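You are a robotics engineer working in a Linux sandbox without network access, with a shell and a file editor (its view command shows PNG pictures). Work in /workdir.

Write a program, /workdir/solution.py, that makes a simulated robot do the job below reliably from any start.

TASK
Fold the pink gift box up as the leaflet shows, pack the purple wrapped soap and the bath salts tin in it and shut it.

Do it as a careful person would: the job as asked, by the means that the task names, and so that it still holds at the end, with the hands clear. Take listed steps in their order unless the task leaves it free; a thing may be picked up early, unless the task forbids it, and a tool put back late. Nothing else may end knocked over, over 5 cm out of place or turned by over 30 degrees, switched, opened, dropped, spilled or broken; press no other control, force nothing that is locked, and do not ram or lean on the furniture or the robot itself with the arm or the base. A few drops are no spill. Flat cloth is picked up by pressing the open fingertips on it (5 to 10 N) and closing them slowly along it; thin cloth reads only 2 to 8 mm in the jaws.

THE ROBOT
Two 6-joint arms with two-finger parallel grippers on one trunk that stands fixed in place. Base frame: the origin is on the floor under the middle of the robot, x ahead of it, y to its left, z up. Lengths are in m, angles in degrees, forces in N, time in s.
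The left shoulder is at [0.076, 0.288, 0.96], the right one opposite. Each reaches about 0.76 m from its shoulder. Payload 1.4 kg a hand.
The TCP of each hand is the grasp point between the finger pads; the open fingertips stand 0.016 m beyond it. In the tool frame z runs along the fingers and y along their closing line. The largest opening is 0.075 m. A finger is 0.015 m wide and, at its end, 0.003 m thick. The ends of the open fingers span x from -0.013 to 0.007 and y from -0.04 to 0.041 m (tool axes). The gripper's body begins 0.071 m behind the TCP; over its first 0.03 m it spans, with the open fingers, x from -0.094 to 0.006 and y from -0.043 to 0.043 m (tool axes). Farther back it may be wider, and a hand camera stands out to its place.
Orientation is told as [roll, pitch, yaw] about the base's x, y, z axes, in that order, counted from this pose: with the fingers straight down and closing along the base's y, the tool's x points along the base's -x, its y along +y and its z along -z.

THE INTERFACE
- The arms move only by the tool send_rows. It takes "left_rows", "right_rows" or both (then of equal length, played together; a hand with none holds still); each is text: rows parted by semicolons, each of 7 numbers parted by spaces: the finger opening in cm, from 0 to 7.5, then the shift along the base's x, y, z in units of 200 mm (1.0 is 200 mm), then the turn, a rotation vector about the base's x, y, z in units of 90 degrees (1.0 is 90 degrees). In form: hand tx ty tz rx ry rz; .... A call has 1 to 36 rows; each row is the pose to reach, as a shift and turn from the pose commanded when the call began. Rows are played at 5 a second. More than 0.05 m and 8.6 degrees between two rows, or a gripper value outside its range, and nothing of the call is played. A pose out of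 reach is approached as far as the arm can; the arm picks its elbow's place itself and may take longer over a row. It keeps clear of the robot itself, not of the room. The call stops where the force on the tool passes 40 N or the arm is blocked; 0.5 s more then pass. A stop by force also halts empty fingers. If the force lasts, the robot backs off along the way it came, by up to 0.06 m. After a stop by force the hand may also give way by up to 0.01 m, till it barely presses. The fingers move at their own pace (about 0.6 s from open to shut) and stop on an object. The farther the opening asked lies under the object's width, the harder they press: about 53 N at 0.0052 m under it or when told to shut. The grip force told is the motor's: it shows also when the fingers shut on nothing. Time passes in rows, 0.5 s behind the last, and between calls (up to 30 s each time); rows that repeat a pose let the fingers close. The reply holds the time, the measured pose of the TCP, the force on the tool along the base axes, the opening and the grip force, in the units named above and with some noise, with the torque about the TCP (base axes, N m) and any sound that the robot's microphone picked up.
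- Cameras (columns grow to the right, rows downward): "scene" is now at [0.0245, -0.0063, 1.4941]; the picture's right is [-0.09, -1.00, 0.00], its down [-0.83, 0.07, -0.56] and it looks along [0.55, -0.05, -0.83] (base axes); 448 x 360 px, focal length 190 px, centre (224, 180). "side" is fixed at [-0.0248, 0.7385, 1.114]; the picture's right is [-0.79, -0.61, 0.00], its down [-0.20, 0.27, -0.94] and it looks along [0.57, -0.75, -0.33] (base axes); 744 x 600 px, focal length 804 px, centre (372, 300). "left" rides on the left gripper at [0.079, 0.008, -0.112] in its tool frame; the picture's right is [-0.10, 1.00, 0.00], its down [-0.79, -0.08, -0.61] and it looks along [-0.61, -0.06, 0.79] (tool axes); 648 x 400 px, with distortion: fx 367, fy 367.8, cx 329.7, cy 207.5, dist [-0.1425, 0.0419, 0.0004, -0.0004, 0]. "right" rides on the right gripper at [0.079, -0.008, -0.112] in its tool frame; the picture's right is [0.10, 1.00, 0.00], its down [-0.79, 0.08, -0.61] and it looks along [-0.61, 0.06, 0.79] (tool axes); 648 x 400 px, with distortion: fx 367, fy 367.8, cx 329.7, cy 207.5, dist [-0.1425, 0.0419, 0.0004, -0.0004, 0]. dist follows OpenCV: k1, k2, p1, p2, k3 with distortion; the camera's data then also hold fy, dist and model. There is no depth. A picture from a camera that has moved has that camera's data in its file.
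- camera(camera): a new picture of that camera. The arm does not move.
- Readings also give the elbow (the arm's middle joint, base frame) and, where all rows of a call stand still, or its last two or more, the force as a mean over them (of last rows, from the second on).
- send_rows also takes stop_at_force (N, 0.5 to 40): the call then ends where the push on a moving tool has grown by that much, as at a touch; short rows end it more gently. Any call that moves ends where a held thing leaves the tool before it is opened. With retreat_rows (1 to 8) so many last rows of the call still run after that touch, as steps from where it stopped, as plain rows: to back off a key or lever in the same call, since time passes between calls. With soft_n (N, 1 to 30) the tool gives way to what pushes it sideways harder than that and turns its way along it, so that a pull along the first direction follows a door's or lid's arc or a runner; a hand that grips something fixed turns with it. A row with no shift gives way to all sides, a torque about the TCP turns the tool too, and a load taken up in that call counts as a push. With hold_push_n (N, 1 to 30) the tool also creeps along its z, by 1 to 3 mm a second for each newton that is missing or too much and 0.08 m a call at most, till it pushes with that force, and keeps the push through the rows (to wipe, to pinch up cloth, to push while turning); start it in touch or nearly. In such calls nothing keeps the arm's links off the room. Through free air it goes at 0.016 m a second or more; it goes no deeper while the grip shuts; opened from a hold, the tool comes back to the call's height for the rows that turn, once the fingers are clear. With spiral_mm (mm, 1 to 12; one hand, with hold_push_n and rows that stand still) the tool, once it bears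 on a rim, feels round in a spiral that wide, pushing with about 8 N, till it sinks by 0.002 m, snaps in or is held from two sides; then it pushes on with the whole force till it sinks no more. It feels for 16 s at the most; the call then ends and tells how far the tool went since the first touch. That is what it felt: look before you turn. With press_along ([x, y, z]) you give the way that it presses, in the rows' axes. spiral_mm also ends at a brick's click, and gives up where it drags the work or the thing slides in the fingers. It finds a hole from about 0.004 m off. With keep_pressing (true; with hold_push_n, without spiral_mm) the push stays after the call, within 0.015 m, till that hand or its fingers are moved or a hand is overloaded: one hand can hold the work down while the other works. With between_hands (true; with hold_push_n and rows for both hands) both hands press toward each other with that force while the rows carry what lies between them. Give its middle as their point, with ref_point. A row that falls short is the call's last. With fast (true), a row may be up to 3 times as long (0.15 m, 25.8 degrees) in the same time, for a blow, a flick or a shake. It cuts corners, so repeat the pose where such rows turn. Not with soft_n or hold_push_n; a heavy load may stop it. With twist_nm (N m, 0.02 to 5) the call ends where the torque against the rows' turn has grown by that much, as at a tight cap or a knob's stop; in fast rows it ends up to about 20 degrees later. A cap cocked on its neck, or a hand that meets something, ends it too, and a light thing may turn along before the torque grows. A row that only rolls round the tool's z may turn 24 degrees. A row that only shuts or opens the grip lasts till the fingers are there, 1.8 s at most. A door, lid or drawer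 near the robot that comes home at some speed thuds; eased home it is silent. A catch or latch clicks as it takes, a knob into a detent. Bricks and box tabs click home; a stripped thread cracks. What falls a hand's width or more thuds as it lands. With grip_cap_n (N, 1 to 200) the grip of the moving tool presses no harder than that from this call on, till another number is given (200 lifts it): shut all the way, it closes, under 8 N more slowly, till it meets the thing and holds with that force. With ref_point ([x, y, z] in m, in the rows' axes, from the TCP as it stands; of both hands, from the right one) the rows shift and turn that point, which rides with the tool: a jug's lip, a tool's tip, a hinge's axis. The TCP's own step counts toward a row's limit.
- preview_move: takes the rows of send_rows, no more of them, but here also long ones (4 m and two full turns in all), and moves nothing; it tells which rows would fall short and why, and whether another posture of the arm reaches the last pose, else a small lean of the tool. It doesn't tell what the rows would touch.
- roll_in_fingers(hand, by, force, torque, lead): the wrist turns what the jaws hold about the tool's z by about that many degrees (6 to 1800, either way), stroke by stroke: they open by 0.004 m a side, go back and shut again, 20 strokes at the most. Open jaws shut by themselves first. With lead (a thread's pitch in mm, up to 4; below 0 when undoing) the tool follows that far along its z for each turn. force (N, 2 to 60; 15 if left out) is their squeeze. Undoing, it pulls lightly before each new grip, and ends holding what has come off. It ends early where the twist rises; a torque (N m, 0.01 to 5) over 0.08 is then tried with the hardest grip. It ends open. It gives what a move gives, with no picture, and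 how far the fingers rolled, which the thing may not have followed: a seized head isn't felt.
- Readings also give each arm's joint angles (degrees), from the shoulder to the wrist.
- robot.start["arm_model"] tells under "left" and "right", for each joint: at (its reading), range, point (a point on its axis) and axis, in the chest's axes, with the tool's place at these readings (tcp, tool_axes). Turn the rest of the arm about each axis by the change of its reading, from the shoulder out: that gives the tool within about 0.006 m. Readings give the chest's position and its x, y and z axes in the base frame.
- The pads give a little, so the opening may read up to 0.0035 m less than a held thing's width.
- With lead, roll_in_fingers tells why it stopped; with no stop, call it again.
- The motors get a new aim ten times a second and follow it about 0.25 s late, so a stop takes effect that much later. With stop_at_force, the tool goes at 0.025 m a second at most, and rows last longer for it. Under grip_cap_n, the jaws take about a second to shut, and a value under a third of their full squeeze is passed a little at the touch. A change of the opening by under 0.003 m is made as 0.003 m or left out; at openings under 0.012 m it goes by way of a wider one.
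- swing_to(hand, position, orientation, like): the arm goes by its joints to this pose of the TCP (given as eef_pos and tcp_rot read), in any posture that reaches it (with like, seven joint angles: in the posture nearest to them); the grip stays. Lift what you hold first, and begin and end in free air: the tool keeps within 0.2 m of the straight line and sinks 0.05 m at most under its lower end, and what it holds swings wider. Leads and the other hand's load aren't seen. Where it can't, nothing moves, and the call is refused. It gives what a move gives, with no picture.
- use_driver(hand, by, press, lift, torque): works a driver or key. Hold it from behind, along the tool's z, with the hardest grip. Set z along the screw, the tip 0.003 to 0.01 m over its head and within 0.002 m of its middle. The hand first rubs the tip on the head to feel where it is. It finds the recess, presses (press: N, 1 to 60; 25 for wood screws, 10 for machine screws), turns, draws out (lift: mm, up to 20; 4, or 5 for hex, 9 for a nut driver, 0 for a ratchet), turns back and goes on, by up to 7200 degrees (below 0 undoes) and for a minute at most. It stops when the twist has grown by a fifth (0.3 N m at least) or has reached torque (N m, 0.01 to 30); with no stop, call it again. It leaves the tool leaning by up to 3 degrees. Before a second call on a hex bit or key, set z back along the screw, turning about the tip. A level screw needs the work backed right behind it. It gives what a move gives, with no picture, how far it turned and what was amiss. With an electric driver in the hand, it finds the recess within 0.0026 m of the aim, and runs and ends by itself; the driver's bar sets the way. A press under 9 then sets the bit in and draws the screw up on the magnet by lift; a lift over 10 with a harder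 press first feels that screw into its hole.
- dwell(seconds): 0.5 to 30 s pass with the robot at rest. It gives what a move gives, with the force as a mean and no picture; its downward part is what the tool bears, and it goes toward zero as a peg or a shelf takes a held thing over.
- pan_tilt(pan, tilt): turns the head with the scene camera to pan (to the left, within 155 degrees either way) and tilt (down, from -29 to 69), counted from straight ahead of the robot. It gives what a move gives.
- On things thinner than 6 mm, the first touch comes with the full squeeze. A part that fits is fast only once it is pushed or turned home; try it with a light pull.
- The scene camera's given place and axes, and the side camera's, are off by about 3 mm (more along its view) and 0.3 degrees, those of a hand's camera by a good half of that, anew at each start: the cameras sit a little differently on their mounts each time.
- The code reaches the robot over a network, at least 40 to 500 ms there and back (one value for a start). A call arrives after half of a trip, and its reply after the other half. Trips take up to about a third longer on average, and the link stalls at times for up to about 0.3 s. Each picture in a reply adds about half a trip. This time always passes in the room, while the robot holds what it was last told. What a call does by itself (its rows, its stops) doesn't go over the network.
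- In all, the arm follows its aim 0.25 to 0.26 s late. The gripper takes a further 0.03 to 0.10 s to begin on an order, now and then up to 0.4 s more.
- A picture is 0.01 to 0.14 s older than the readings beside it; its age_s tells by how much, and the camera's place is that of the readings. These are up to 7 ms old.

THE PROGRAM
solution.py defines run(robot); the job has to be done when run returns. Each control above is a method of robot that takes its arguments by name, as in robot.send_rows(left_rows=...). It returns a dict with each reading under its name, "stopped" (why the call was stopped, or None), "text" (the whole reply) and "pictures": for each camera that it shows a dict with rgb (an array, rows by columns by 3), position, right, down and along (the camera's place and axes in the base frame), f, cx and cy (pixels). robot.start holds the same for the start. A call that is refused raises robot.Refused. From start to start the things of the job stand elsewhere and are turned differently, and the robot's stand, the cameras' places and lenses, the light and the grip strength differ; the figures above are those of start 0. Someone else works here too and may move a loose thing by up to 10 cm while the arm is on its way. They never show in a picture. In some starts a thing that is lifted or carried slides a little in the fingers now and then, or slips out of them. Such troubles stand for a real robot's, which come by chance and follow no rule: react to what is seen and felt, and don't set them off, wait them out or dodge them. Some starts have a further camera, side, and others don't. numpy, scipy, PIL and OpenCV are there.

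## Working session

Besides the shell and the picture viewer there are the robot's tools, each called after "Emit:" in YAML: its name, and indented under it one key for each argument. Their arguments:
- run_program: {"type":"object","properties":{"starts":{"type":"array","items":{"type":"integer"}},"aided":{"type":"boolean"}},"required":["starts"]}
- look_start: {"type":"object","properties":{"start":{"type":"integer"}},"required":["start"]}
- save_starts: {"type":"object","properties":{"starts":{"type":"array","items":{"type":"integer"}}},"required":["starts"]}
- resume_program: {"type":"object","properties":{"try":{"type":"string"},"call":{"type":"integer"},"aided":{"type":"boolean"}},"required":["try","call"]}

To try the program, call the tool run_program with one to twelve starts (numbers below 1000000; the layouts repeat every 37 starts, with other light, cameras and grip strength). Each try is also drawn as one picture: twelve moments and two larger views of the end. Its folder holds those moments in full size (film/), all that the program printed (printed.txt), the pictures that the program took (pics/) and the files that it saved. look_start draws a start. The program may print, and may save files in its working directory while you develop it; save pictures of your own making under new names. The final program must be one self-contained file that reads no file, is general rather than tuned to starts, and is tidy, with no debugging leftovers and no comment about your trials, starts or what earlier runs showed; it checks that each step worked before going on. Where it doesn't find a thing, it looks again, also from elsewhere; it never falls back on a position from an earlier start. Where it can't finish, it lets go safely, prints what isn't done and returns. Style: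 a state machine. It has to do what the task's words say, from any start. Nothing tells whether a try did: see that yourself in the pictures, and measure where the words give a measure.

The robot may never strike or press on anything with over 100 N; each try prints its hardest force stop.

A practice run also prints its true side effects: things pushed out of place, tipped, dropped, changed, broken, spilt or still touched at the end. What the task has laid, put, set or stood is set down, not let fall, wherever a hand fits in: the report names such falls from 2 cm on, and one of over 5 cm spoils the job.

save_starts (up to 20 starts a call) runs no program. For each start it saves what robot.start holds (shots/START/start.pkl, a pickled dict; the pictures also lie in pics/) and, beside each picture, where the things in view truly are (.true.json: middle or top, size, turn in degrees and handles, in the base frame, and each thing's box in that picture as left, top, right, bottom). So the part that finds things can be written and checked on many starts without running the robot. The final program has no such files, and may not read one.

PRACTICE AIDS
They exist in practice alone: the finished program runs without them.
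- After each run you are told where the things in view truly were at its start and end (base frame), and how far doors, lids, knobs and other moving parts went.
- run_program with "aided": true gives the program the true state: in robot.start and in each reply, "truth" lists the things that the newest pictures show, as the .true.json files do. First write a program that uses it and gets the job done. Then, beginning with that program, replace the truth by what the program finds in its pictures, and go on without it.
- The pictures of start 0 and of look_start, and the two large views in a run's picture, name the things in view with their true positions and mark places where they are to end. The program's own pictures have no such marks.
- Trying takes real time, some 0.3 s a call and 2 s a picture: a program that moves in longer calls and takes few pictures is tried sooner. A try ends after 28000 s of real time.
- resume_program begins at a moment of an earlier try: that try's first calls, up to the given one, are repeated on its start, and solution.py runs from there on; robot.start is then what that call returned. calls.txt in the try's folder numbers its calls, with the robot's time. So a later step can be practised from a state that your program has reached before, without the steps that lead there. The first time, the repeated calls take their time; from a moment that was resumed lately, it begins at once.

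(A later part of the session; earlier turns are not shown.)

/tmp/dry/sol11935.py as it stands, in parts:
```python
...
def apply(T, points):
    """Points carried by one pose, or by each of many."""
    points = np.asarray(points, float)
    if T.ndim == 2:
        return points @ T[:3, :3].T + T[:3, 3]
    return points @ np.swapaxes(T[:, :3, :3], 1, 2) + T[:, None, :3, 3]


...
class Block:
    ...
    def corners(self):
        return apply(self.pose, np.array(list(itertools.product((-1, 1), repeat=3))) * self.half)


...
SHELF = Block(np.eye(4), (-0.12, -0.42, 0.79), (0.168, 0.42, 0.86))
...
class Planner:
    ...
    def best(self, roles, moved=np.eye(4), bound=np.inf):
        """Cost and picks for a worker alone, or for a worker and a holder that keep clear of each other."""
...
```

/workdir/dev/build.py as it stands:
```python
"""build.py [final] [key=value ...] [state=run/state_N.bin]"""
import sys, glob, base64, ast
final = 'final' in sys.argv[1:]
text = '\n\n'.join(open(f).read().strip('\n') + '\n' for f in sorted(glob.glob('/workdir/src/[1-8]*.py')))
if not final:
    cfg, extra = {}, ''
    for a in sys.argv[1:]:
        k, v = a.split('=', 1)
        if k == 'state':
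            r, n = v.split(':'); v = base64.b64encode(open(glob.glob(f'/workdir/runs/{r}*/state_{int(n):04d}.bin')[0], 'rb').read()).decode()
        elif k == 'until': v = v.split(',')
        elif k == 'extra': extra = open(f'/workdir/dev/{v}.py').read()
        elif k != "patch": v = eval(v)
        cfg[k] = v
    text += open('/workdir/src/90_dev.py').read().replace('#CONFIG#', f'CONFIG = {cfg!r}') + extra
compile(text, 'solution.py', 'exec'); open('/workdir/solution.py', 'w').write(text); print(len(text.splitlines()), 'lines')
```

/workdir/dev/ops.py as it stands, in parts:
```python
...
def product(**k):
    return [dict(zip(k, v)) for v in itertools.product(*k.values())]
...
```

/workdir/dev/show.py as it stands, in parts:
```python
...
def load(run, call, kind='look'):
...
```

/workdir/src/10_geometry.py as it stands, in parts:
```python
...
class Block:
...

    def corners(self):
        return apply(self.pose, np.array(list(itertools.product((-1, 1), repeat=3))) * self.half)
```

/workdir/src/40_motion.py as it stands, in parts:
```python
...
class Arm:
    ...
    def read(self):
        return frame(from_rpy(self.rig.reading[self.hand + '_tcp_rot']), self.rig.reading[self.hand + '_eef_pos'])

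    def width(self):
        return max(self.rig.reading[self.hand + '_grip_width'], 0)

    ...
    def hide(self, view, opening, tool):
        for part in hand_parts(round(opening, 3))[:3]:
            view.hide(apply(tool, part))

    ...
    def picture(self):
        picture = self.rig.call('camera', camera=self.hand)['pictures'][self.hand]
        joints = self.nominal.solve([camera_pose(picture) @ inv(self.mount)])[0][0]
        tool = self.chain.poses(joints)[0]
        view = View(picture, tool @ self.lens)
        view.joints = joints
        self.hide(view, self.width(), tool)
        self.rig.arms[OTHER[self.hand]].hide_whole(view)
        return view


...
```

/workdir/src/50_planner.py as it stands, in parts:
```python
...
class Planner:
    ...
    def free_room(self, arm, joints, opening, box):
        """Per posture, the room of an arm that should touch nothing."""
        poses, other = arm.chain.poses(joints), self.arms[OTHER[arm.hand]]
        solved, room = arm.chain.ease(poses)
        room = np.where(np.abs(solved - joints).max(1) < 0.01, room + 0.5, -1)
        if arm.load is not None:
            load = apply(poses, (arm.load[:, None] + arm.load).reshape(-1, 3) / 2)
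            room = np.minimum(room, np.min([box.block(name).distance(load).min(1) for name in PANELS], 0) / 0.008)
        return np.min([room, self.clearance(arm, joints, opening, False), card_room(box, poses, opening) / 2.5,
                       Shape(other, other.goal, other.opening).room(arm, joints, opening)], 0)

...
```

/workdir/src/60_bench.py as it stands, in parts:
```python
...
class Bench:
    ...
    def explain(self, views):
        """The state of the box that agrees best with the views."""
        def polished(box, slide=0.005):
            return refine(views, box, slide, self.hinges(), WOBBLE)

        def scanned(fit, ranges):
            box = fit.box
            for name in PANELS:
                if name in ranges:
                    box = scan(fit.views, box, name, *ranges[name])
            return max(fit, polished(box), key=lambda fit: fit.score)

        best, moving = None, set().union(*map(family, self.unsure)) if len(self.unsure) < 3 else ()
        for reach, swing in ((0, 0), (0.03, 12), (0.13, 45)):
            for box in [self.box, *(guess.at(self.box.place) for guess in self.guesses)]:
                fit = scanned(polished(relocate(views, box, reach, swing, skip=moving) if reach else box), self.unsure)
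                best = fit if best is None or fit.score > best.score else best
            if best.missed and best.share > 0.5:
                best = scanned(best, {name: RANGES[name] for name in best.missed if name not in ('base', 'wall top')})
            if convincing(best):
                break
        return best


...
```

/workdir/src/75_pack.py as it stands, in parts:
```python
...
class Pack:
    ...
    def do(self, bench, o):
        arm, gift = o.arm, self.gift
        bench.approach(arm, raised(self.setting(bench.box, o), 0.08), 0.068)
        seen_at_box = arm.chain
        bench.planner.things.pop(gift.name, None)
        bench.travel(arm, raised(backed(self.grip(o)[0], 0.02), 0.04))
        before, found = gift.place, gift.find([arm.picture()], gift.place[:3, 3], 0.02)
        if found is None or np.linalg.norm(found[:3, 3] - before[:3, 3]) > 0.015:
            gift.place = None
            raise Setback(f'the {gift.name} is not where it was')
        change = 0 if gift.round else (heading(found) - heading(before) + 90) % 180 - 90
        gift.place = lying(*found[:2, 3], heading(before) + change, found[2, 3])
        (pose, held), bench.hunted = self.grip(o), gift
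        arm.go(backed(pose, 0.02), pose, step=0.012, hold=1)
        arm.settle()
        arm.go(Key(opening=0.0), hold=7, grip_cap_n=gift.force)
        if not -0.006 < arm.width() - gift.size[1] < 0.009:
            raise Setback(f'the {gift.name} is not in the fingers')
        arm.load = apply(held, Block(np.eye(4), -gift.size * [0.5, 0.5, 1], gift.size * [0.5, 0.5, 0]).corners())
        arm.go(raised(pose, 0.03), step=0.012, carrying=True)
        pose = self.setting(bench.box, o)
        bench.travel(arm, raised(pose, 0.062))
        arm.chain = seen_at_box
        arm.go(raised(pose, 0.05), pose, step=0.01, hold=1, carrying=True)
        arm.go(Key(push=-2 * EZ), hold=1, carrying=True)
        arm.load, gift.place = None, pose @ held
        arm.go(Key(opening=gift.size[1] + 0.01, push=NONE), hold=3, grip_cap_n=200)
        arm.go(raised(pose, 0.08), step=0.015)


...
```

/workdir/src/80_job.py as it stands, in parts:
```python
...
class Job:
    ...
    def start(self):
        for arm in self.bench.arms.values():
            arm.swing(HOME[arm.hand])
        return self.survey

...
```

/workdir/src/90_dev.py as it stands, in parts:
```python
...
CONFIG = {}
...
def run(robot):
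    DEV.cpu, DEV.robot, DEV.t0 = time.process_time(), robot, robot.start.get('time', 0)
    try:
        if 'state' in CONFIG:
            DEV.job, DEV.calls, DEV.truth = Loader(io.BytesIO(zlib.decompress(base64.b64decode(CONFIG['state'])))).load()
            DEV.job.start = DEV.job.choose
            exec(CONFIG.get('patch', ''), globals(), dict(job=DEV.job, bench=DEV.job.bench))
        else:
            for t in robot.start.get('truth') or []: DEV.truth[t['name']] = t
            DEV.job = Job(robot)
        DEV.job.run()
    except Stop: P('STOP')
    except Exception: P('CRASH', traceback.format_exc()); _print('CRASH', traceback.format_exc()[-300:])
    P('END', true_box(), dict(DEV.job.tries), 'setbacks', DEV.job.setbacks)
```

View /workdir/view/a.png

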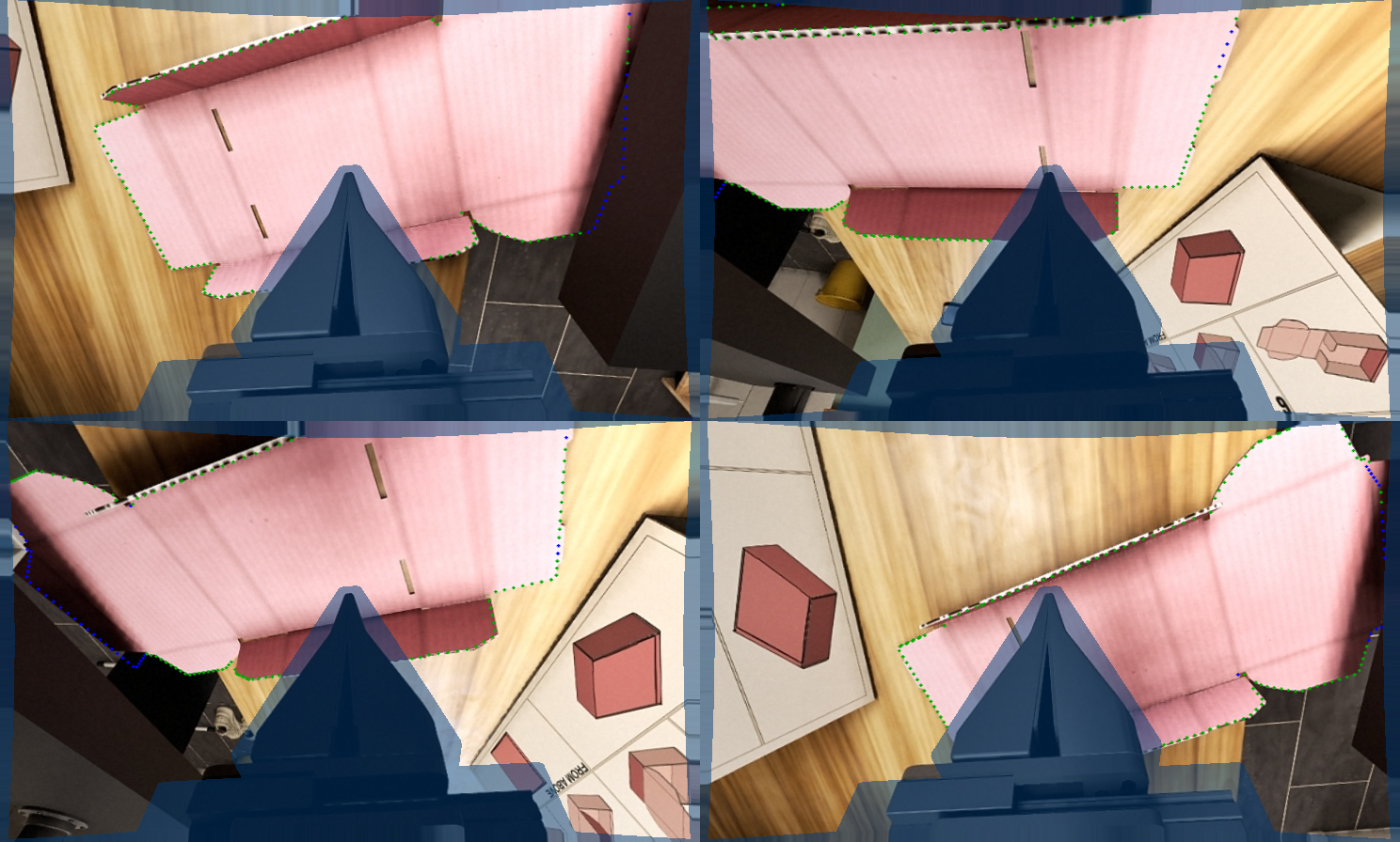

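```bash
cd /workdir; cat src/15_arm.py | sed -n 1,128p; cat src/35_room.py
```

```text
# ---------------------------------------------------------------- the arms' shape

TIP = np.array([0, 0, 0.016])
# Along a finger: z, least x, greatest x and thickness, in the tool frame.
FINGER = np.array([(-71, -94, 8, 29), (-65, -90, 8, 27), (-52, -60, 8, 23), (-40, -38, 8, 19), (-30, -28, 7.5, 16),
                   (-20, -20, 7, 13), (-10, -15, 6.5, 10), (0, -11, 6, 7), (8, -8, 5.5, 5), (16, -5, 5, 3)]) * MM
TRUNK = Block(np.eye(4), (-0.2, -0.15, 0.3), (0.125, 0.15, 1.5))
SHELF = Block(np.eye(4), (-0.12, -0.42, 0.79), (0.168, 0.42, 0.86))
# The joints trail their command by friction (radians), and give way to a load (N m per radian).
LAG = np.radians([0.25, 0.8, 0.5, 0.5, 0.45, 0.38])
STIFFNESS = np.array([80, 80, 80, 10, 10, 10.0])
# An arm counts as blocked if its tool stays much farther than this behind its command.
MOST_LEAD = 0.08


@functools.lru_cache(64)
def hand_parts(opening):
    """Points on the two fingers, the gripper's body, its motor and its camera, in the tool frame."""
    finger = np.array([(x, y, z) for z, x0, x1, thick in FINGER[1:]
                       for x in np.linspace(x0, x1, 2 + int((x1 - x0) / 0.022))
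                       for y in (opening / 2, min(opening / 2 + thick, 0.05))])
    body = [(x, y, z) for x in (-94, -69, -44, -19, 6) for y in (-44, -22, 0, 22, 44) for z in (-71, -92)]
    motor = [(-44 + 30 * d.real, 30 * d.imag, z) for d in way(np.arange(8) * 45) for z in (-120, -150, -175, -197)]
    camera = [(82 + x, y, -122 + z) for x, z in ((-20, 0), (20, 0), (0, 20), (0, -20)) for y in (-22, 22)]
    camera += [(x, 0, -126) for x in (0, 20, 40)]
    return finger, finger * [1, -1, 1], np.array(body) * MM, np.array(motor) * MM, np.array(camera) * MM


def hand_distance(points, opening):
    """Roughly how far points in the tool frame lie outside the hand."""
    x, y, z = points[..., 0], np.abs(points[..., 1]), points[..., 2]
    x0, x1, thick = (np.interp(z, FINGER[:, 0], column) for column in FINGER.T[1:])
    fingers = [(x0 - x) * np.interp(z, (-0.05, -0.02), (0.5, 0.9)), x - x1, opening / 2 - y,
               y - np.minimum(opening / 2 + thick, 0.05), z - 0.016, -0.075 - z]
    body = [np.abs(x + 0.044) - 0.05, y - 0.044, np.abs(z + 0.083) - 0.012]
    motor = [np.hypot(x + 0.044, y) - 0.03, np.abs(z + 0.145) - 0.052]
    camera = [np.abs(x - 0.082) - 0.02, y - 0.022, np.abs(z + 0.122) - 0.02]
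    return functools.reduce(np.minimum, [functools.reduce(np.maximum, part) for part in (fingers, body, motor, camera)])


class Chain:
    """Kinematics of one arm."""

    def __init__(self, model, chest):
        self.used = [i for i, (low, high) in enumerate(model['range']) if high > low]
        self.zero = np.radians(model['at'])[self.used]
        self.low, self.high = np.radians(model['range'])[self.used].T
        self.point = np.array(model['point'])[self.used] + chest
        self.axis = np.array([unit(model['axis'][i]) for i in self.used])
        self.tool = frame(square(model['tool_axes']), np.add(model['tcp'], chest))

    def adjusted(self, offsets, moved):
        """The chain with offsets on its joints' readings, and moved as a whole."""
        chain = copy.copy(self)
        chain.zero, chain.tool = self.zero - offsets, moved @ self.tool
        chain.point, chain.axis = apply(moved, self.point), self.axis @ moved[:3, :3].T
        return chain

    def links(self, joints):
        """For many postures, how each link has moved from where the model has it."""
        T, links = np.eye(4), []
        for point, axis, angle in zip(self.point, self.axis, (np.atleast_2d(joints) - self.zero).T[..., None, None]):
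            K, M = np.cross(np.eye(3), axis), np.tile(np.eye(4), (len(angle), 1, 1))
            M[:, :3, :3] += np.sin(angle) * K + (1 - np.cos(angle)) * (K @ K)
            M[:, :3, 3] = point - M[:, :3, :3] @ point
            T = T @ M
            links.append(T)
        return links

    def poses(self, joints):
        return self.links(joints)[-1] @ self.tool

    def yields(self, joints, force, contact):
        """For many postures, how far the joints and the TCP must be sent on to push with a point of the tool."""
        links = np.stack(self.links(joints), 1)
        axes = np.einsum('nkij,kj->nki', links[..., :3, :3], self.axis)
        points = np.einsum('nkij,kj->nki', links[..., :3, :3], self.point) + links[..., :3, 3]
        tool = links[:, -1] @ self.tool
        leads = np.cross(axes, apply(tool, [contact]) - points) @ force / STIFFNESS
        return leads, np.linalg.norm(np.einsum('nk,nki->ni', leads, np.cross(axes, tool[:, None, :3, 3] - points)), axis=1)

    def wrist(self):
        return self.point[5] + self.axis[5] * ((self.point[4] - self.point[5]) @ self.axis[5])

    def solve(self, poses):
        """Joint angles for many poses, and how far (m) each is out of reach."""
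        def signed(a, b, axis):
            return np.arctan2(np.sum(np.cross(a, b) * axis, -1), np.sum(a * b, -1))

        sign, (_, side0, _, _, fifth0, sixth0) = np.sign(self.axis[0, 2]), self.axis
        up = self.axis[0] * sign
        out0 = np.cross(side0, up)
        p = (np.r_[self.point[1:4], [self.wrist()]] - self.point[0]) @ (out0 + 1j * up)
        M = np.asarray(poses) @ inv(self.tool)
        R = M[:, :3, :3]
        wrist, sixth = R @ self.wrist() + M[:, :3, 3] - self.point[0], R @ sixth0
        pan = np.arctan2(wrist @ side0, wrist @ out0)[:, None]
        out, side = np.cos(pan) * out0 + np.sin(pan) * side0, np.cos(pan) * side0 - np.sin(pan) * out0
        fifth = np.cross(side, sixth) * np.sign(np.cross(side0, sixth0) @ fifth0)
        fifth /= np.linalg.norm(fifth, axis=1)[:, None] + 1e-12
        pitch = (np.sum(fifth * out, 1) + 1j * fifth @ up) / (fifth0 @ (out0 + 1j * up))
        span = np.sum(wrist * out, 1) + 1j * wrist @ up - (p[3] - p[2]) * pitch - p[0]
        a, b, c = abs(p[1] - p[0]), abs(p[2] - p[1]), abs(span)
        elbow = span / c * a * np.exp(1j * np.arccos(np.clip((a * a + c * c - b * b) / (2 * a * c), -1, 1)))
        upper, fore = elbow / (p[1] - p[0]), (span - elbow) / (p[2] - p[1])
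        joints = self.zero + np.c_[pan * sign, -np.angle(upper), -np.angle(fore / upper), -np.angle(pitch / fore),
                                   signed(np.cross(fifth, side), sixth, fifth)
                                   - signed(np.cross(fifth0, side0), sixth0, fifth0), signed(fifth, R @ fifth0, sixth)]
        middle = (self.low + self.high) / 2
        return (joints - middle + np.pi) % (2 * np.pi) - np.pi + middle, np.maximum(c - a - b, 0)

    def ease(self, poses):
        """Joint angles for many poses, and how far they are from their limits: 1 is ample, below 0 is too near."""
        joints, short = self.solve(poses)
        low = np.degrees(joints - self.low) - [0, 0, 20, 0, 15, 0]
        high = np.degrees(self.high - joints) - [0, 0, 15, 0, 15, 0]
        return joints, np.minimum(low, high).min(1) / 10 - 100 * short

    def body(self, joints, opening):
        """Points of the hand, then centres of spheres along the wrist and the forearm; with their radii."""
        links, hand, wrist = self.links(joints), np.vstack(hand_parts(opening)), self.wrist()
        out = unit(self.point[4] - wrist)
        points = np.concatenate([apply(links[5] @ self.tool, hand),
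                                 apply(links[3], [wrist + out * 0.035, wrist + out * 0.06]),
                                 apply(links[2], np.linspace(self.point[2], self.point[3], 6))], 1)
        return points, np.r_[np.zeros(len(hand)), 0.033, 0.033, [0.038] * 5, 0.045]


# ---------------------------------------------------------------- finding the furniture, the box and the gifts

LEAFLET = SimpleNamespace(width=0.425, height=0.26, back=0.15)
TRAY = np.array([0.19, 0.14])


def patch(xs, ys):
    return np.array([(x, y, 0.0) for x in xs for y in ys])


def template(*parts):
    """Points and weights from pairs of points and their weight in all."""
    return np.vstack([p for p, _ in parts]), np.concatenate([np.full(len(p), w / len(p)) for p, w in parts])


def woodiness(view):
    r, g, b = view.colours(1.0)
    return np.clip(((r + g) / 2 - b - 48) / 15, -1, 1) * view.clear


def find_table(views):
    """Frame of the table's near edge, where the dark floor ends."""
    along = np.linspace(-0.45, 0.45, 40)
    images = [np.clip((view.colours(1.0)[0] - 135) / 50, -1, 1) * view.clear for view in views]
    parts = template((patch((0.006, 0.02, 0.04), along), 1), (patch((-0.006, -0.02, -0.04), along), -1))
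    return search(views, images, *parts, lying(0.3, 0, 0, TABLE), (0.2, 0), 12, turn_step=3)


def find_leaflet(views, table):
    """Frame of the leaflet's foot: paper beyond it, wood before and beside it."""
    half = LEAFLET.width / 2
    sheet = patch((0.03, 0.1, 0.25, 0.5), np.linspace(0.008 - half, half - 0.008, 14))
    beside = patch((0.03, 0.1, 0.25, 0.4), (-half - 0.01, -half - 0.025, half + 0.01, half + 0.025))
    sheet, beside = (p[:, :1] * [LEAFLET.back, 0, LEAFLET.height] + p * EY for p in (sheet, beside))
    parts = template((sheet, -1), (beside, 0.4), (patch((-0.008, -0.022), np.linspace(-half, half, 16)), 0.6))
    return search(views, [woodiness(view) for view in views], *parts, table @ shift((0.4, 0, 0)), (0.14, 0.35), 24, 0.015)


def outline(size, beyond, count=8):
    x, y = np.asarray(size) / 2 + beyond
    return np.r_[patch((-x, x), np.linspace(-y, y, count)), patch(np.linspace(-x, x, count), (-y, y))]


def find_tray(views, near, reach):
    """Frame of the tray: a rectangle that hides the wood."""
    parts = template((outline(TRAY, -0.008), -0.7), (outline(TRAY, -0.03), -0.3), (outline(TRAY, 0.009), 1))
    return search(views, [woodiness(view) for view in views], *parts, near, reach, 90, 0.015, 10)


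def leaflet_corners(leaflet):
    return apply(leaflet, [(t * LEAFLET.back, y * LEAFLET.width / 2, t * LEAFLET.height) for t in (0, 1) for y in (-1, 1)])


def find_box(view, box, table):
    """Fits the box, folded as it is, to the scene camera's view of the whole table."""
    starts = [relocate([view], box.at(lying(table[0, 3] + 0.15, 0.1, yaw)), (0.2, 0.42), 45, (0.02, 9)) for yaw in range(0, 360, 90)]
    fits = [refine([view], start, 0.01, dict.fromkeys(PANELS, 0.1), (1e-5, 1e-3), (4, 3, 2)) for start in starts]
    return max(fits, key=lambda fit: fit.score)


def ring(radius, count=16):
    return np.array([(p.real, p.imag, 0) for p in radius * way(np.arange(count) * 360 / count)])


class Gift:
    """A thing to pack. tint tells its colour from all others, and marks is the pattern of that colour on its top."""

    def __init__(self, name, size, force, tint, marks):
        self.name, self.size, self.force, self.tint, self.marks = name, np.array(size), force, tint, marks
        self.round = size[0] == size[1]
        self.place = None

    def find(self, views, near, reach):
        """The frame of its top, if the views show it."""
        images = [np.clip(self.tint(*view.colours(1.2)), -1, 1) * view.clear for view in views]
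        near = lying(*near[:2], 0, TABLE + 0.003 + self.size[2])
        place, score = search(views, images, *self.marks, near, reach, 0 if self.round else 90, 0.008, 10)
        return place if score > 0.45 else None

    def block(self):
        return Block(self.place, -self.size * [0.5, 0.5, 1], self.size * [0.5, 0.5, 0])


def gifts():
    soap = np.array([0.084, 0.052])
    return [Gift('purple wrapped soap', (*soap, 0.02), 15, lambda r, g, b: (np.minimum(b - g, 2 * (b - r) + 15) - 22) / 10,
                 template((outline(soap, -0.003), 1), (outline(soap, 0.022), -0.3), (outline(soap, -0.017), -0.3))),
            Gift('bath salts tin', (0.056, 0.056, 0.021), 40, lambda r, g, b: (g - r - 13) / 8,
                 template((ring(0.023), 1), (ring(0.017), 0.3), (ring(0.031), -1)))]
```

```bash
cd /workdir; cat > dev/ed.py <<'EOF'
def sub(path, old, new, count=1):
    path = path if '/' in path else __import__('glob').glob(f'/workdir/src/{path}*')[0]
    s = open(path).read()
    assert s.count(old) >= 1, (path, old)
    open(path, 'w').write(s.replace(old, new, count))
EOF
python3 - <<'EOF'
exec(open('/workdir/dev/ed.py').read())
sub('10', '''    def corners(self):
        return apply(self.pose, np.array(list(itertools.product((-1, 1), repeat=3))) * self.half)
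''', '''    def grid(self, count=2):
        return apply(self.pose, np.array(list(itertools.product(np.linspace(-1, 1, count), repeat=3))) * self.half)
''')
sub('75', "gift.size * [0.5, 0.5, 0]).corners())", "gift.size * [0.5, 0.5, 0]).grid(3))")
sub('50', "load = apply(poses, (arm.load[:, None] + arm.load).reshape(-1, 3) / 2)", "load = apply(poses, arm.load)")
sub('40', '''        self.hide(view, self.width(), tool)
''', '''        self.hide(view, self.width(), tool)
        view.hide(SHELF.grid(12))
''')
sub('60', "for name in best.missed if name not in ('base', 'wall top')})", "for name in best.missed\n                                      if name not in ('base', 'wall top') and self.fixed.get(name) != 0})")
EOF
grep -n "corners()" src/*.py dev/dry2.py; grep -n "heard\|clicks" dev/dry2.py dev/dry.py | head
```

```text
dev/dry2.py:14:    def reply(s, t=0): s.st['time'] += t + 0.8; return {**s.st, 'stopped': None, 'text': 'heard: click' if isinstance(DEV.job and DEV.job.skill, LockFront) and t == 0.6000000000000001 * 0 + s.mark else ''}
dev/dry2.py:37:    if isinstance(DEV.job.skill, LockFront): b.clicks = 2
```

```bash
cd /workdir; python3 - <<'EOF'
exec(open('/workdir/dev/ed.py').read())
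sub('/workdir/dev/dry2.py', "b.clicks = 2", "b.rig.clicks = 2")
sub('90', "if 'state' in CONFIG:", "if 'state' in CONFIG and not (robot.start.get('time', 9) < 0.5):")
EOF
export OMP_NUM_THREADS=1 OPENBLAS_NUM_THREADS=1; python3 dev/build.py; timeout 500 python3 dev/dry2.py 3 11 2>&1 | tail -5 | cut -c1-300; tail -2 /tmp/dry/3/out.txt | cut -c1-400
python3 dev/build.py moves=2 time=3000 state=087_start0:343 "patch=bench.pressed=1;bench.rig.clicks=2;job.before={}"
```

```text
2356 lines
3 edge 0.25 yaw -148 [398 t1312 c33 carries 6 works 27 ['The box is folded, packed and shut.'] 
11 edge 0.30 yaw -4 [408 t1365 c27 carries 6 works 28 ['The box is folded, packed and shut.'] 
[398 t1312 c33] PRINT The box is folded, packed and shut.
[398 t1312 c33] END  {'fold the right side': 3, 'fold the left side': 3, 'fold the left front ear': 1, 'fold the right back ear': 1, 'fold the right front ear': 1, 'fold the left back ear': 1, 'roll the front wall in': 1, 'click the front wall home': 1, 'fold the back wall up': 1, 'fold the right wing': 3, 'fold the left wing': 3, 'fold the flap': 3, 'stand the box on its base': 1, 'pack the purpl
2356 lines
```

Emit:
resume_program:
  try: "087_start0"
  call: 343
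  aided: true

```text
start 0: the program ran to its end; ended at 1699 s after 247 calls; force stops 0; side effects: none; picture: runs/088_start0/film.png
truly, at the start (base frame, m): pink gift box middle [0.462, 0.098, 0.721], turned -14.0 degrees; purple wrapped soap middle [0.556, -0.25, 0.734], turned -80.0 degrees; pink gift box inside top [0.463, 0.1, 0.723], turned -14.0 degrees; bath salts tin middle [0.47, -0.258, 0.734], turned -84.0 degrees; pink gift box left side middle [0.358, 0.124, 0.721], turned to -0.0 degrees (shut 90.0, open 0.0); pink gift box left front ear middle [0.335, 0.029, 0.721], turned to -0.0 degrees (shut 90.0, open 0.0); pink gift box front wall middle [0.439, 0.004, 0.721], turned to -0.0 degrees (shut 90.0, open 0.0); pink gift box left back ear middle [0.381, 0.218, 0.721], turned to 0.0 degrees (shut 90.0, open 0.0); pink gift box wall top middle [0.432, -0.024, 0.721], turned to -0.0 degrees (shut 90.0, open 0.0); pink gift box inner wall middle [0.426, -0.052, 0.721], turned to -0.0 degrees (shut 90.0, open 0.0); pink gift box back wall middle [0.485, 0.193, 0.721], turned to -0.0 degrees (shut 90.0, open 0.0); pink gift box right side middle [0.566, 0.073, 0.721], turned to -0.0 degrees (shut 90.0, open 0.0); pink gift box right front ear middle [0.543, -0.021, 0.721], turned to -0.0 degrees (shut 90.0, open 0.0); pink gift box left lid wing middle [0.414, 0.308, 0.721], turned to 0.0 degrees (shut 90.0, open 0.0); pink gift box lid middle [0.507, 0.282, 0.721], turned to 0.0 degrees (shut 90.0, open 0.0); pink gift box right back ear middle [0.589, 0.167, 0.721], turned to 0.0 degrees (shut 90.0, open 0.0)
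truly, at the end (base frame, m): pink gift box middle [0.442, 0.026, 0.721], turned 20.0 degrees; purple wrapped soap middle [0.413, 0.019, 0.733], turned 110.0 degrees; pink gift box inside top [0.441, 0.028, 0.723], turned 20.0 degrees; bath salts tin middle [0.474, 0.041, 0.733], turned 16.0 degrees; black soap tray middle [0.513, -0.254, 0.724], turned -84.0 degrees; pink gift box back wall middle [0.417, 0.095, 0.747], turned to 87.6 degrees (shut 90.0, open 0.0); pink gift box right back ear middle [0.468, 0.109, 0.747], turned to 89.5 degrees (shut 90.0, open 0.0); pink gift box left back ear middle [0.369, 0.072, 0.747], turned to 89.8 degrees (shut 90.0, open 0.0); pink gift box left front ear middle [0.416, -0.056, 0.747], turned to 89.6 degrees (shut 90.0, open 0.0); pink gift box lid middle [0.439, 0.033, 0.771], turned to 93.7 degrees (shut 90.0, open 0.0); pink gift box wall top middle [0.465, -0.038, 0.773], turned to 88.9 degrees (shut 90.0, open 0.0)
truly, parts that move: pink gift box left side turns from 90 (shut) to 0 (open) degrees: -0 at the start, -0 to 91.3 on the way, 89.7 at the end; pink gift box left front ear turns from 90 (shut) to 0 (open) degrees: -0 at the start, -0 to 90 on the way, 89.6 at the end; pink gift box front wall turns from 90 (shut) to 0 (open) degrees: -0 at the start, -1.7 to 90.5 on the way, 89.4 at the end; pink gift box left back ear turns from 90 (shut) to 0 (open) degrees: 0 at the start, 0 to 90.4 on the way, 89.8 at the end; pink gift box wall top turns from 90 (shut) to 0 (open) degrees: -0 at the start, -0.4 to 97.1 on the way, 88.9 at the end; pink gift box inner wall turns from 90 (shut) to 0 (open) degrees: -0 at the start, -0.2 to 106.3 on the way, 90.3 at the end; pink gift box back wall turns from 90 (shut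) to 0 (open) degrees: -0 at the start, -0.5 to 90.5 on the way, 87.6 at the end; pink gift box right side turns from 90 (shut) to 0 (open) degrees: -0 at the start, -0 to 90 on the way, 89.7 at the end
The box is folded, packed and shut.
```

Emit:
run_program:
  starts: [3,11,20,22]
  aided: true

```text
start 3: the program ran to its end; ended at 1143 s after 364 calls; force stops 0; side effects: none; picture: runs/089_start3/film.png
truly, at the start (base frame, m): pink gift box middle [0.397, 0.243, 0.721], turned -148.0 degrees; purple wrapped soap middle [0.502, -0.154, 0.734], turned -99.0 degrees; pink gift box inside top [0.397, 0.241, 0.723], turned -148.0 degrees; bath salts tin middle [0.418, -0.134, 0.734], turned -103.0 degrees; pink gift box right side middle [0.306, 0.186, 0.721], turned to -0.0 degrees (shut 90.0, open 0.0); pink gift box right front ear middle [0.254, 0.268, 0.721], turned to -0.0 degrees (shut 90.0, open 0.0); pink gift box right back ear middle [0.357, 0.104, 0.721], turned to 0.0 degrees (shut 90.0, open 0.0); pink gift box front wall middle [0.345, 0.325, 0.721], turned to -0.0 degrees (shut 90.0, open 0.0); pink gift box back wall middle [0.448, 0.16, 0.721], turned to -0.0 degrees (shut 90.0, open 0.0); pink gift box wall top middle [0.33, 0.35, 0.721], turned to -0.0 degrees (shut 90.0, open 0.0); pink gift box inner wall middle [0.315, 0.374, 0.721], turned to 0.0 degrees (shut 90.0, open 0.0); pink gift box right lid wing middle [0.417, 0.028, 0.721], turned to 0.0 degrees (shut 90.0, open 0.0); pink gift box lid middle [0.497, 0.082, 0.721], turned to 0.0 degrees (shut 90.0, open 0.0); pink gift box left side middle [0.487, 0.299, 0.721], turned to -0.0 degrees (shut 90.0, open 0.0); pink gift box left front ear middle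 [0.436, 0.382, 0.721], turned to -0.0 degrees (shut 90.0, open 0.0); pink gift box left back ear middle [0.539, 0.217, 0.721], turned to 0.0 degrees (shut 90.0, open 0.0)
truly, at the end (base frame, m): pink gift box middle [0.285, 0.097, 0.079], turned -165.0 degrees; purple wrapped soap middle [0.502, -0.154, 0.734], turned -99.0 degrees; pink gift box inside top [0.284, 0.098, 0.077], turned -165.0 degrees; bath salts tin middle [0.418, -0.134, 0.734], turned -103.0 degrees; black soap tray middle [0.46, -0.144, 0.724], turned -103.0 degrees
truly, parts that move: pink gift box right side turns from 90 (shut) to 0 (open) degrees: -0 at the start, -0 to 132.1 on the way, 78.5 at the end; pink gift box right front ear turns from 90 (shut) to 0 (open) degrees: -0 at the start, -0.4 to 117.1 on the way, 68.4 at the end; pink gift box right back ear turns from 90 (shut) to 0 (open) degrees: 0 at the start, 0 to 153.1 on the way, 87 at the end; pink gift box front wall turns from 90 (shut) to 0 (open) degrees: -0 at the start, -14.7 to 90.5 on the way, -0.6 at the end; pink gift box back wall turns from 90 (shut) to 0 (open) degrees: -0 at the start, -1.1 to 8.9 on the way, -1.1 at the end; pink gift box wall top turns from 90 (shut) to 0 (open) degrees: -0 at the start, -0 to 96 on the way, 31.6 at the end; pink gift box inner wall turns from 90 (shut) to 0 (open) degrees: 0 at the start, 0 to 82.3 on the way, 26.2 at the end; pink gift box right lid wing turns from 90 (shut) to 0 (open) degrees: 0 at the start, 0 to 0.6 on the way, 0.5 at the end
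Setback: the box is not as it was
Setback: the box is not as it was
Setback: the box is lost
Setback: the table, the leaflet or the box is not to be seen
Setback: the table, the leaflet or the box is not to be seen
Setback: the table, the leaflet or the box is not to be seen
Setback: the table, the leaflet or the box is not to be seen
Setback: the table, the leaflet or the box is not to be seen
Setback: the table, the leaflet or the box is not to be seen
Setback: the table, the leaflet or the box is not to be seen
Not done: roll the front wall in and all that follows.

start 11: the program ran to its end; ended at 1714 s after 607 calls; force stops 0; side effects: none; picture: runs/089_start11/film.png
truly, at the start (base frame, m): pink gift box middle [0.421, 0.273, 0.721], turned -4.0 degrees; purple wrapped soap middle [0.547, -0.165, 0.734], turned -109.0 degrees; pink gift box inside top [0.421, 0.275, 0.723], turned -4.0 degrees; bath salts tin middle [0.467, -0.132, 0.734], turned -113.0 degrees; pink gift box left front ear middle [0.308, 0.183, 0.721], turned to -0.0 degrees (shut 90.0, open 0.0); pink gift box left side middle [0.314, 0.28, 0.721], turned to -0.0 degrees (shut 90.0, open 0.0); pink gift box front wall middle [0.415, 0.176, 0.721], turned to -0.0 degrees (shut 90.0, open 0.0); pink gift box wall top middle [0.413, 0.147, 0.721], turned to -0.0 degrees (shut 90.0, open 0.0); pink gift box inner wall middle [0.412, 0.119, 0.721], turned to -0.0 degrees (shut 90.0, open 0.0); pink gift box left back ear middle [0.32, 0.377, 0.721], turned to 0.0 degrees (shut 90.0, open 0.0); pink gift box back wall middle [0.427, 0.37, 0.721], turned to -0.0 degrees (shut 90.0, open 0.0); pink gift box right front ear middle [0.522, 0.169, 0.721], turned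 to -0.0 degrees (shut 90.0, open 0.0); pink gift box right side middle [0.528, 0.267, 0.721], turned to -0.0 degrees (shut 90.0, open 0.0); pink gift box left lid wing middle [0.337, 0.471, 0.721], turned to 0.0 degrees (shut 90.0, open 0.0); pink gift box right back ear middle [0.534, 0.363, 0.721], turned to 0.0 degrees (shut 90.0, open 0.0); pink gift box lid middle [0.433, 0.462, 0.721], turned to 0.0 degrees (shut 90.0, open 0.0)
truly, at the end (base frame, m): pink gift box middle [0.377, 0.103, 0.721], turned -166.0 degrees; purple wrapped soap middle [0.348, 0.095, 0.733], turned -76.0 degrees; pink gift box inside top [0.378, 0.101, 0.723], turned -166.0 degrees; bath salts tin middle [0.416, 0.107, 0.733], turned 160.0 degrees; pink gift box wall top middle [0.361, 0.169, 0.772], turned to 93.5 degrees (shut 90.0, open 0.0); pink gift box front wall middle [0.36, 0.173, 0.747], turned to 89.5 degrees (shut 90.0, open 0.0); pink gift box left front ear middle [0.412, 0.182, 0.747], turned to 89.6 degrees (shut 90.0, open 0.0); pink gift box inner wall middle [0.362, 0.166, 0.747], turned to 85.7 degrees (shut 90.0, open 0.0); pink gift box right front ear middle [0.31, 0.157, 0.747], turned to 89.6 degrees (shut 90.0, open 0.0); pink gift box lid flap middle [0.363, 0.161, 0.745], turned to 84.6 degrees (shut 90.0, open 0.0); pink gift box lid middle [0.379, 0.096, 0.769], turned to 95.1 degrees (shut 90.0, open 0.0); pink gift box left side middle [0.456, 0.122, 0.747], turned to 90.3 degrees (shut 90.0, open 0.0); pink gift box left lid wing middle [0.451, 0.116, 0.75], turned to 97.2 degrees (shut 90.0, open 0.0); pink gift box right side middle [0.298, 0.084, 0.747], turned to 89.8 degrees (shut 90.0, open 0.0); pink gift box right lid wing middle [0.306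, 0.08, 0.75], turned to 95.6 degrees (shut 90.0, open 0.0); black soap tray middle [0.507, -0.148, 0.724], turned -113.0 degrees
truly, parts that move: pink gift box left front ear turns from 90 (shut) to 0 (open) degrees: -0 at the start, -0.1 to 117.1 on the way, 89.6 at the end; pink gift box left side turns from 90 (shut) to 0 (open) degrees: -0 at the start, -0 to 130.5 on the way, 90.3 at the end; pink gift box front wall turns from 90 (shut) to 0 (open) degrees: -0 at the start, -2 to 90.5 on the way, 89.5 at the end; pink gift box wall top turns from 90 (shut) to 0 (open) degrees: -0 at the start, -0.7 to 97.4 on the way, 93.5 at the end; pink gift box inner wall turns from 90 (shut) to 0 (open) degrees: -0 at the start, -0.5 to 107.5 on the way, 85.7 at the end; pink gift box left back ear turns from 90 (shut) to 0 (open) degrees: 0 at the start, -0.3 to 157.2 on the way, 89.5 at the end; pink gift box back wall turns from 90 (shut) to 0 (open) degrees: -0 at the start, -1.3 to 90.5 on the way, 87.7 at the end; pink gift box right front ear turns from 90 (shut) to 0 (open) degrees: -0 at the start, -0 to 117.5 on the way, 89.6 at the end
Setback: the bath salts tin is not where it was
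The box is folded, packed and shut.

start 20: the program ran to its end; ended at 2142 s after 663 calls; force stops 0; side effects: none; picture: runs/089_start20/film.png
truly, at the start (base frame, m): pink gift box middle [0.552, 0.21, 0.721], turned 143.0 degrees; purple wrapped soap middle [0.643, -0.156, 0.734], turned -78.0 degrees; pink gift box inside top [0.551, 0.208, 0.723], turned 143.0 degrees; bath salts tin middle [0.558, -0.168, 0.734], turned -82.0 degrees; pink gift box right front ear middle [0.525, 0.352, 0.721], turned to -0.0 degrees (shut 90.0, open 0.0); pink gift box right side middle [0.466, 0.274, 0.721], turned to -0.0 degrees (shut 90.0, open 0.0); pink gift box right back ear middle [0.408, 0.197, 0.721], turned to 0.0 degrees (shut 90.0, open 0.0)
truly, at the end (base frame, m): pink gift box middle [0.466, 0.028, 0.721], turned -15.0 degrees; purple wrapped soap middle [0.44, 0.039, 0.754], turned 78.0 degrees; pink gift box inside top [0.467, 0.029, 0.723], turned -15.0 degrees; bath salts tin middle [0.43, 0.041, 0.733], turned -95.0 degrees; pink gift box left back ear middle [0.432, 0.107, 0.747], turned to 90.6 degrees (shut 90.0, open 0.0); pink gift box back wall middle [0.485, 0.098, 0.747], turned to 87.7 degrees (shut 90.0, open 0.0); pink gift box left lid wing middle [0.394, 0.052, 0.751], turned to 92.4 degrees (shut 90.0, open 0.0); pink gift box left side middle [0.387, 0.049, 0.747], turned to 89.7 degrees (shut 90.0, open 0.0); pink gift box wall top middle [0.448, -0.038, 0.773], turned to 84.6 degrees (shut 90.0, open 0.0); black soap tray middle [0.601, -0.162, 0.724], turned -82.0 degrees; pink gift box front wall middle [0.447, -0.042, 0.747], turned to 89.5 degrees (shut 90.0, open 0.0); pink gift box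 left front ear middle [0.398, -0.025, 0.747], turned to 89.6 degrees (shut 90.0, open 0.0)
truly, parts that move: pink gift box right front ear turns from 90 (shut) to 0 (open) degrees: -0 at the start, -1.2 to 117.9 on the way, 89.6 at the end; pink gift box right side turns from 90 (shut) to 0 (open) degrees: -0 at the start, -0 to 134.9 on the way, 89.7 at the end; pink gift box right back ear turns from 90 (shut) to 0 (open) degrees: 0 at the start, -1.2 to 157.4 on the way, 90.6 at the end; pink gift box right lid wing turns from 90 (shut) to 0 (open) degrees: 0 at the start, 0 to 159.2 on the way, 92.6 at the end; pink gift box front wall turns from 90 (shut) to 0 (open) degrees: -0 at the start, -0.6 to 90.5 on the way, 89.5 at the end; pink gift box wall top turns from 90 (shut) to 0 (open) degrees: -0 at the start, -0 to 92.2 on the way, 84.6 at the end; pink gift box back wall turns from 90 (shut) to 0 (open) degrees: -0 at the start, -0.5 to 90.5 on the way, 87.7 at the end; pink gift box inner wall turns from 90 (shut) to 0 (open) degrees: 0 at the start, 0 to 105 on the way, 94.6 at the end
The box is folded, packed and shut.

start 22: the program ran to its end; ended at 1201 s after 402 calls; force stops 0; side effects: none; picture: runs/089_start22/film.png
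truly, at the start (base frame, m): pink gift box middle [0.475, 0.044, 0.721], turned 29.0 degrees; purple wrapped soap middle [0.495, -0.287, 0.734], turned -71.0 degrees; pink gift box inside top [0.474, 0.045, 0.723], turned 29.0 degrees; bath salts tin middle [0.412, -0.31, 0.734], turned -75.0 degrees; pink gift box lid flap middle [0.339, 0.285, 0.721], turned to 0.0 degrees (shut 90.0, open 0.0); pink gift box right lid wing middle [0.465, 0.259, 0.721], turned to 0.0 degrees (shut 90.0, open 0.0); pink gift box lid middle [0.382, 0.209, 0.721], turned to 0.0 degrees (shut 90.0, open 0.0); pink gift box left lid wing middle [0.297, 0.165, 0.721], turned to 0.0 degrees (shut 90.0, open 0.0); pink gift box right back ear middle [0.521, 0.181, 0.721], turned to 0.0 degrees (shut 90.0, open 0.0); pink gift box back wall middle [0.427, 0.129, 0.721], turned to -0.0 degrees (shut 90.0, open 0.0); black soap tray middle [0.454, -0.299, 0.724], turned -75.0 degrees; pink gift box left back ear middle [0.334, 0.076, 0.721], turned to 0.0 degrees (shut 90.0, open 0.0); pink gift box right side middle [0.568, 0.096, 0.721], turned to -0.0 degrees (shut 90.0, open 0.0)
truly, at the end (base frame, m): pink gift box middle [0.429, 0.084, 0.722], turned -1.0 degrees; purple wrapped soap middle [0.495, -0.287, 0.734], turned -71.0 degrees; pink gift box inside top [0.429, 0.086, 0.723], turned -1.0 degrees; bath salts tin middle [0.412, -0.31, 0.734], turned -75.0 degrees; pink gift box left lid wing middle [0.338, 0.279, 0.722], turned to 0.5 degrees (shut 90.0, open 0.0); pink gift box lid flap middle [0.436, 0.361, 0.722], turned to -0.0 degrees (shut 90.0, open 0.0); pink gift box lid middle [0.434, 0.273, 0.722], turned to 0.0 degrees (shut 90.0, open 0.0); black soap tray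 middle [0.454, -0.299, 0.724], turned -75.0 degrees; pink gift box left back ear middle [0.373, 0.155, 0.752], turned to 87.9 degrees (shut 90.0, open 0.0); pink gift box right lid wing middle [0.53, 0.274, 0.722], turned to 0.2 degrees (shut 90.0, open 0.0); pink gift box back wall middle [0.432, 0.181, 0.722], turned to -0.0 degrees (shut 90.0, open 0.0); pink gift box right back ear middle [0.499, 0.152, 0.757], turned to 86.8 degrees (shut 90.0, open 0.0); pink gift box left side middle [0.343, 0.086, 0.747], turned to 79.6 degrees (shut 90.0, open 0.0); pink gift box right side middle [0.523, 0.082, 0.744], turned to 62.8 degrees (shut 90.0, open 0.0); pink gift box left front ear middle [0.37, 0.019, 0.752], turned to 93.0 degrees (shut 90.0, open 0.0)
truly, parts that move: pink gift box lid flap turns from 90 (shut) to 0 (open) degrees: 0 at the start, 0 to 0 on the way, -0 at the end; pink gift box right lid wing turns from 90 (shut) to 0 (open) degrees: 0 at the start, 0 to 0.2 on the way, 0.2 at the end; pink gift box lid turns from 90 (shut) to 0 (open) degrees: 0 at the start, -0.3 to 0.2 on the way, 0 at the end; pink gift box left lid wing turns from 90 (shut) to 0 (open) degrees: 0 at the start, 0 to 0.5 on the way, 0.5 at the end; pink gift box right back ear turns from 90 (shut) to 0 (open) degrees: 0 at the start, -0.9 to 149.5 on the way, 86.8 at the end; pink gift box back wall turns from 90 (shut) to 0 (open) degrees: -0 at the start, -1.1 to 8.9 on the way, -0 at the end; pink gift box left back ear turns from 90 (shut) to 0 (open) degrees: 0 at the start, 0 to 159.1 on the way, 87.9 at the end; pink gift box right side turns from 90 (shut) to 0 (open) degrees: -0 at the start, -0 to 128.6 on the way, 62.8 at the end
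Not done: roll the front wall in and all that follows.
```

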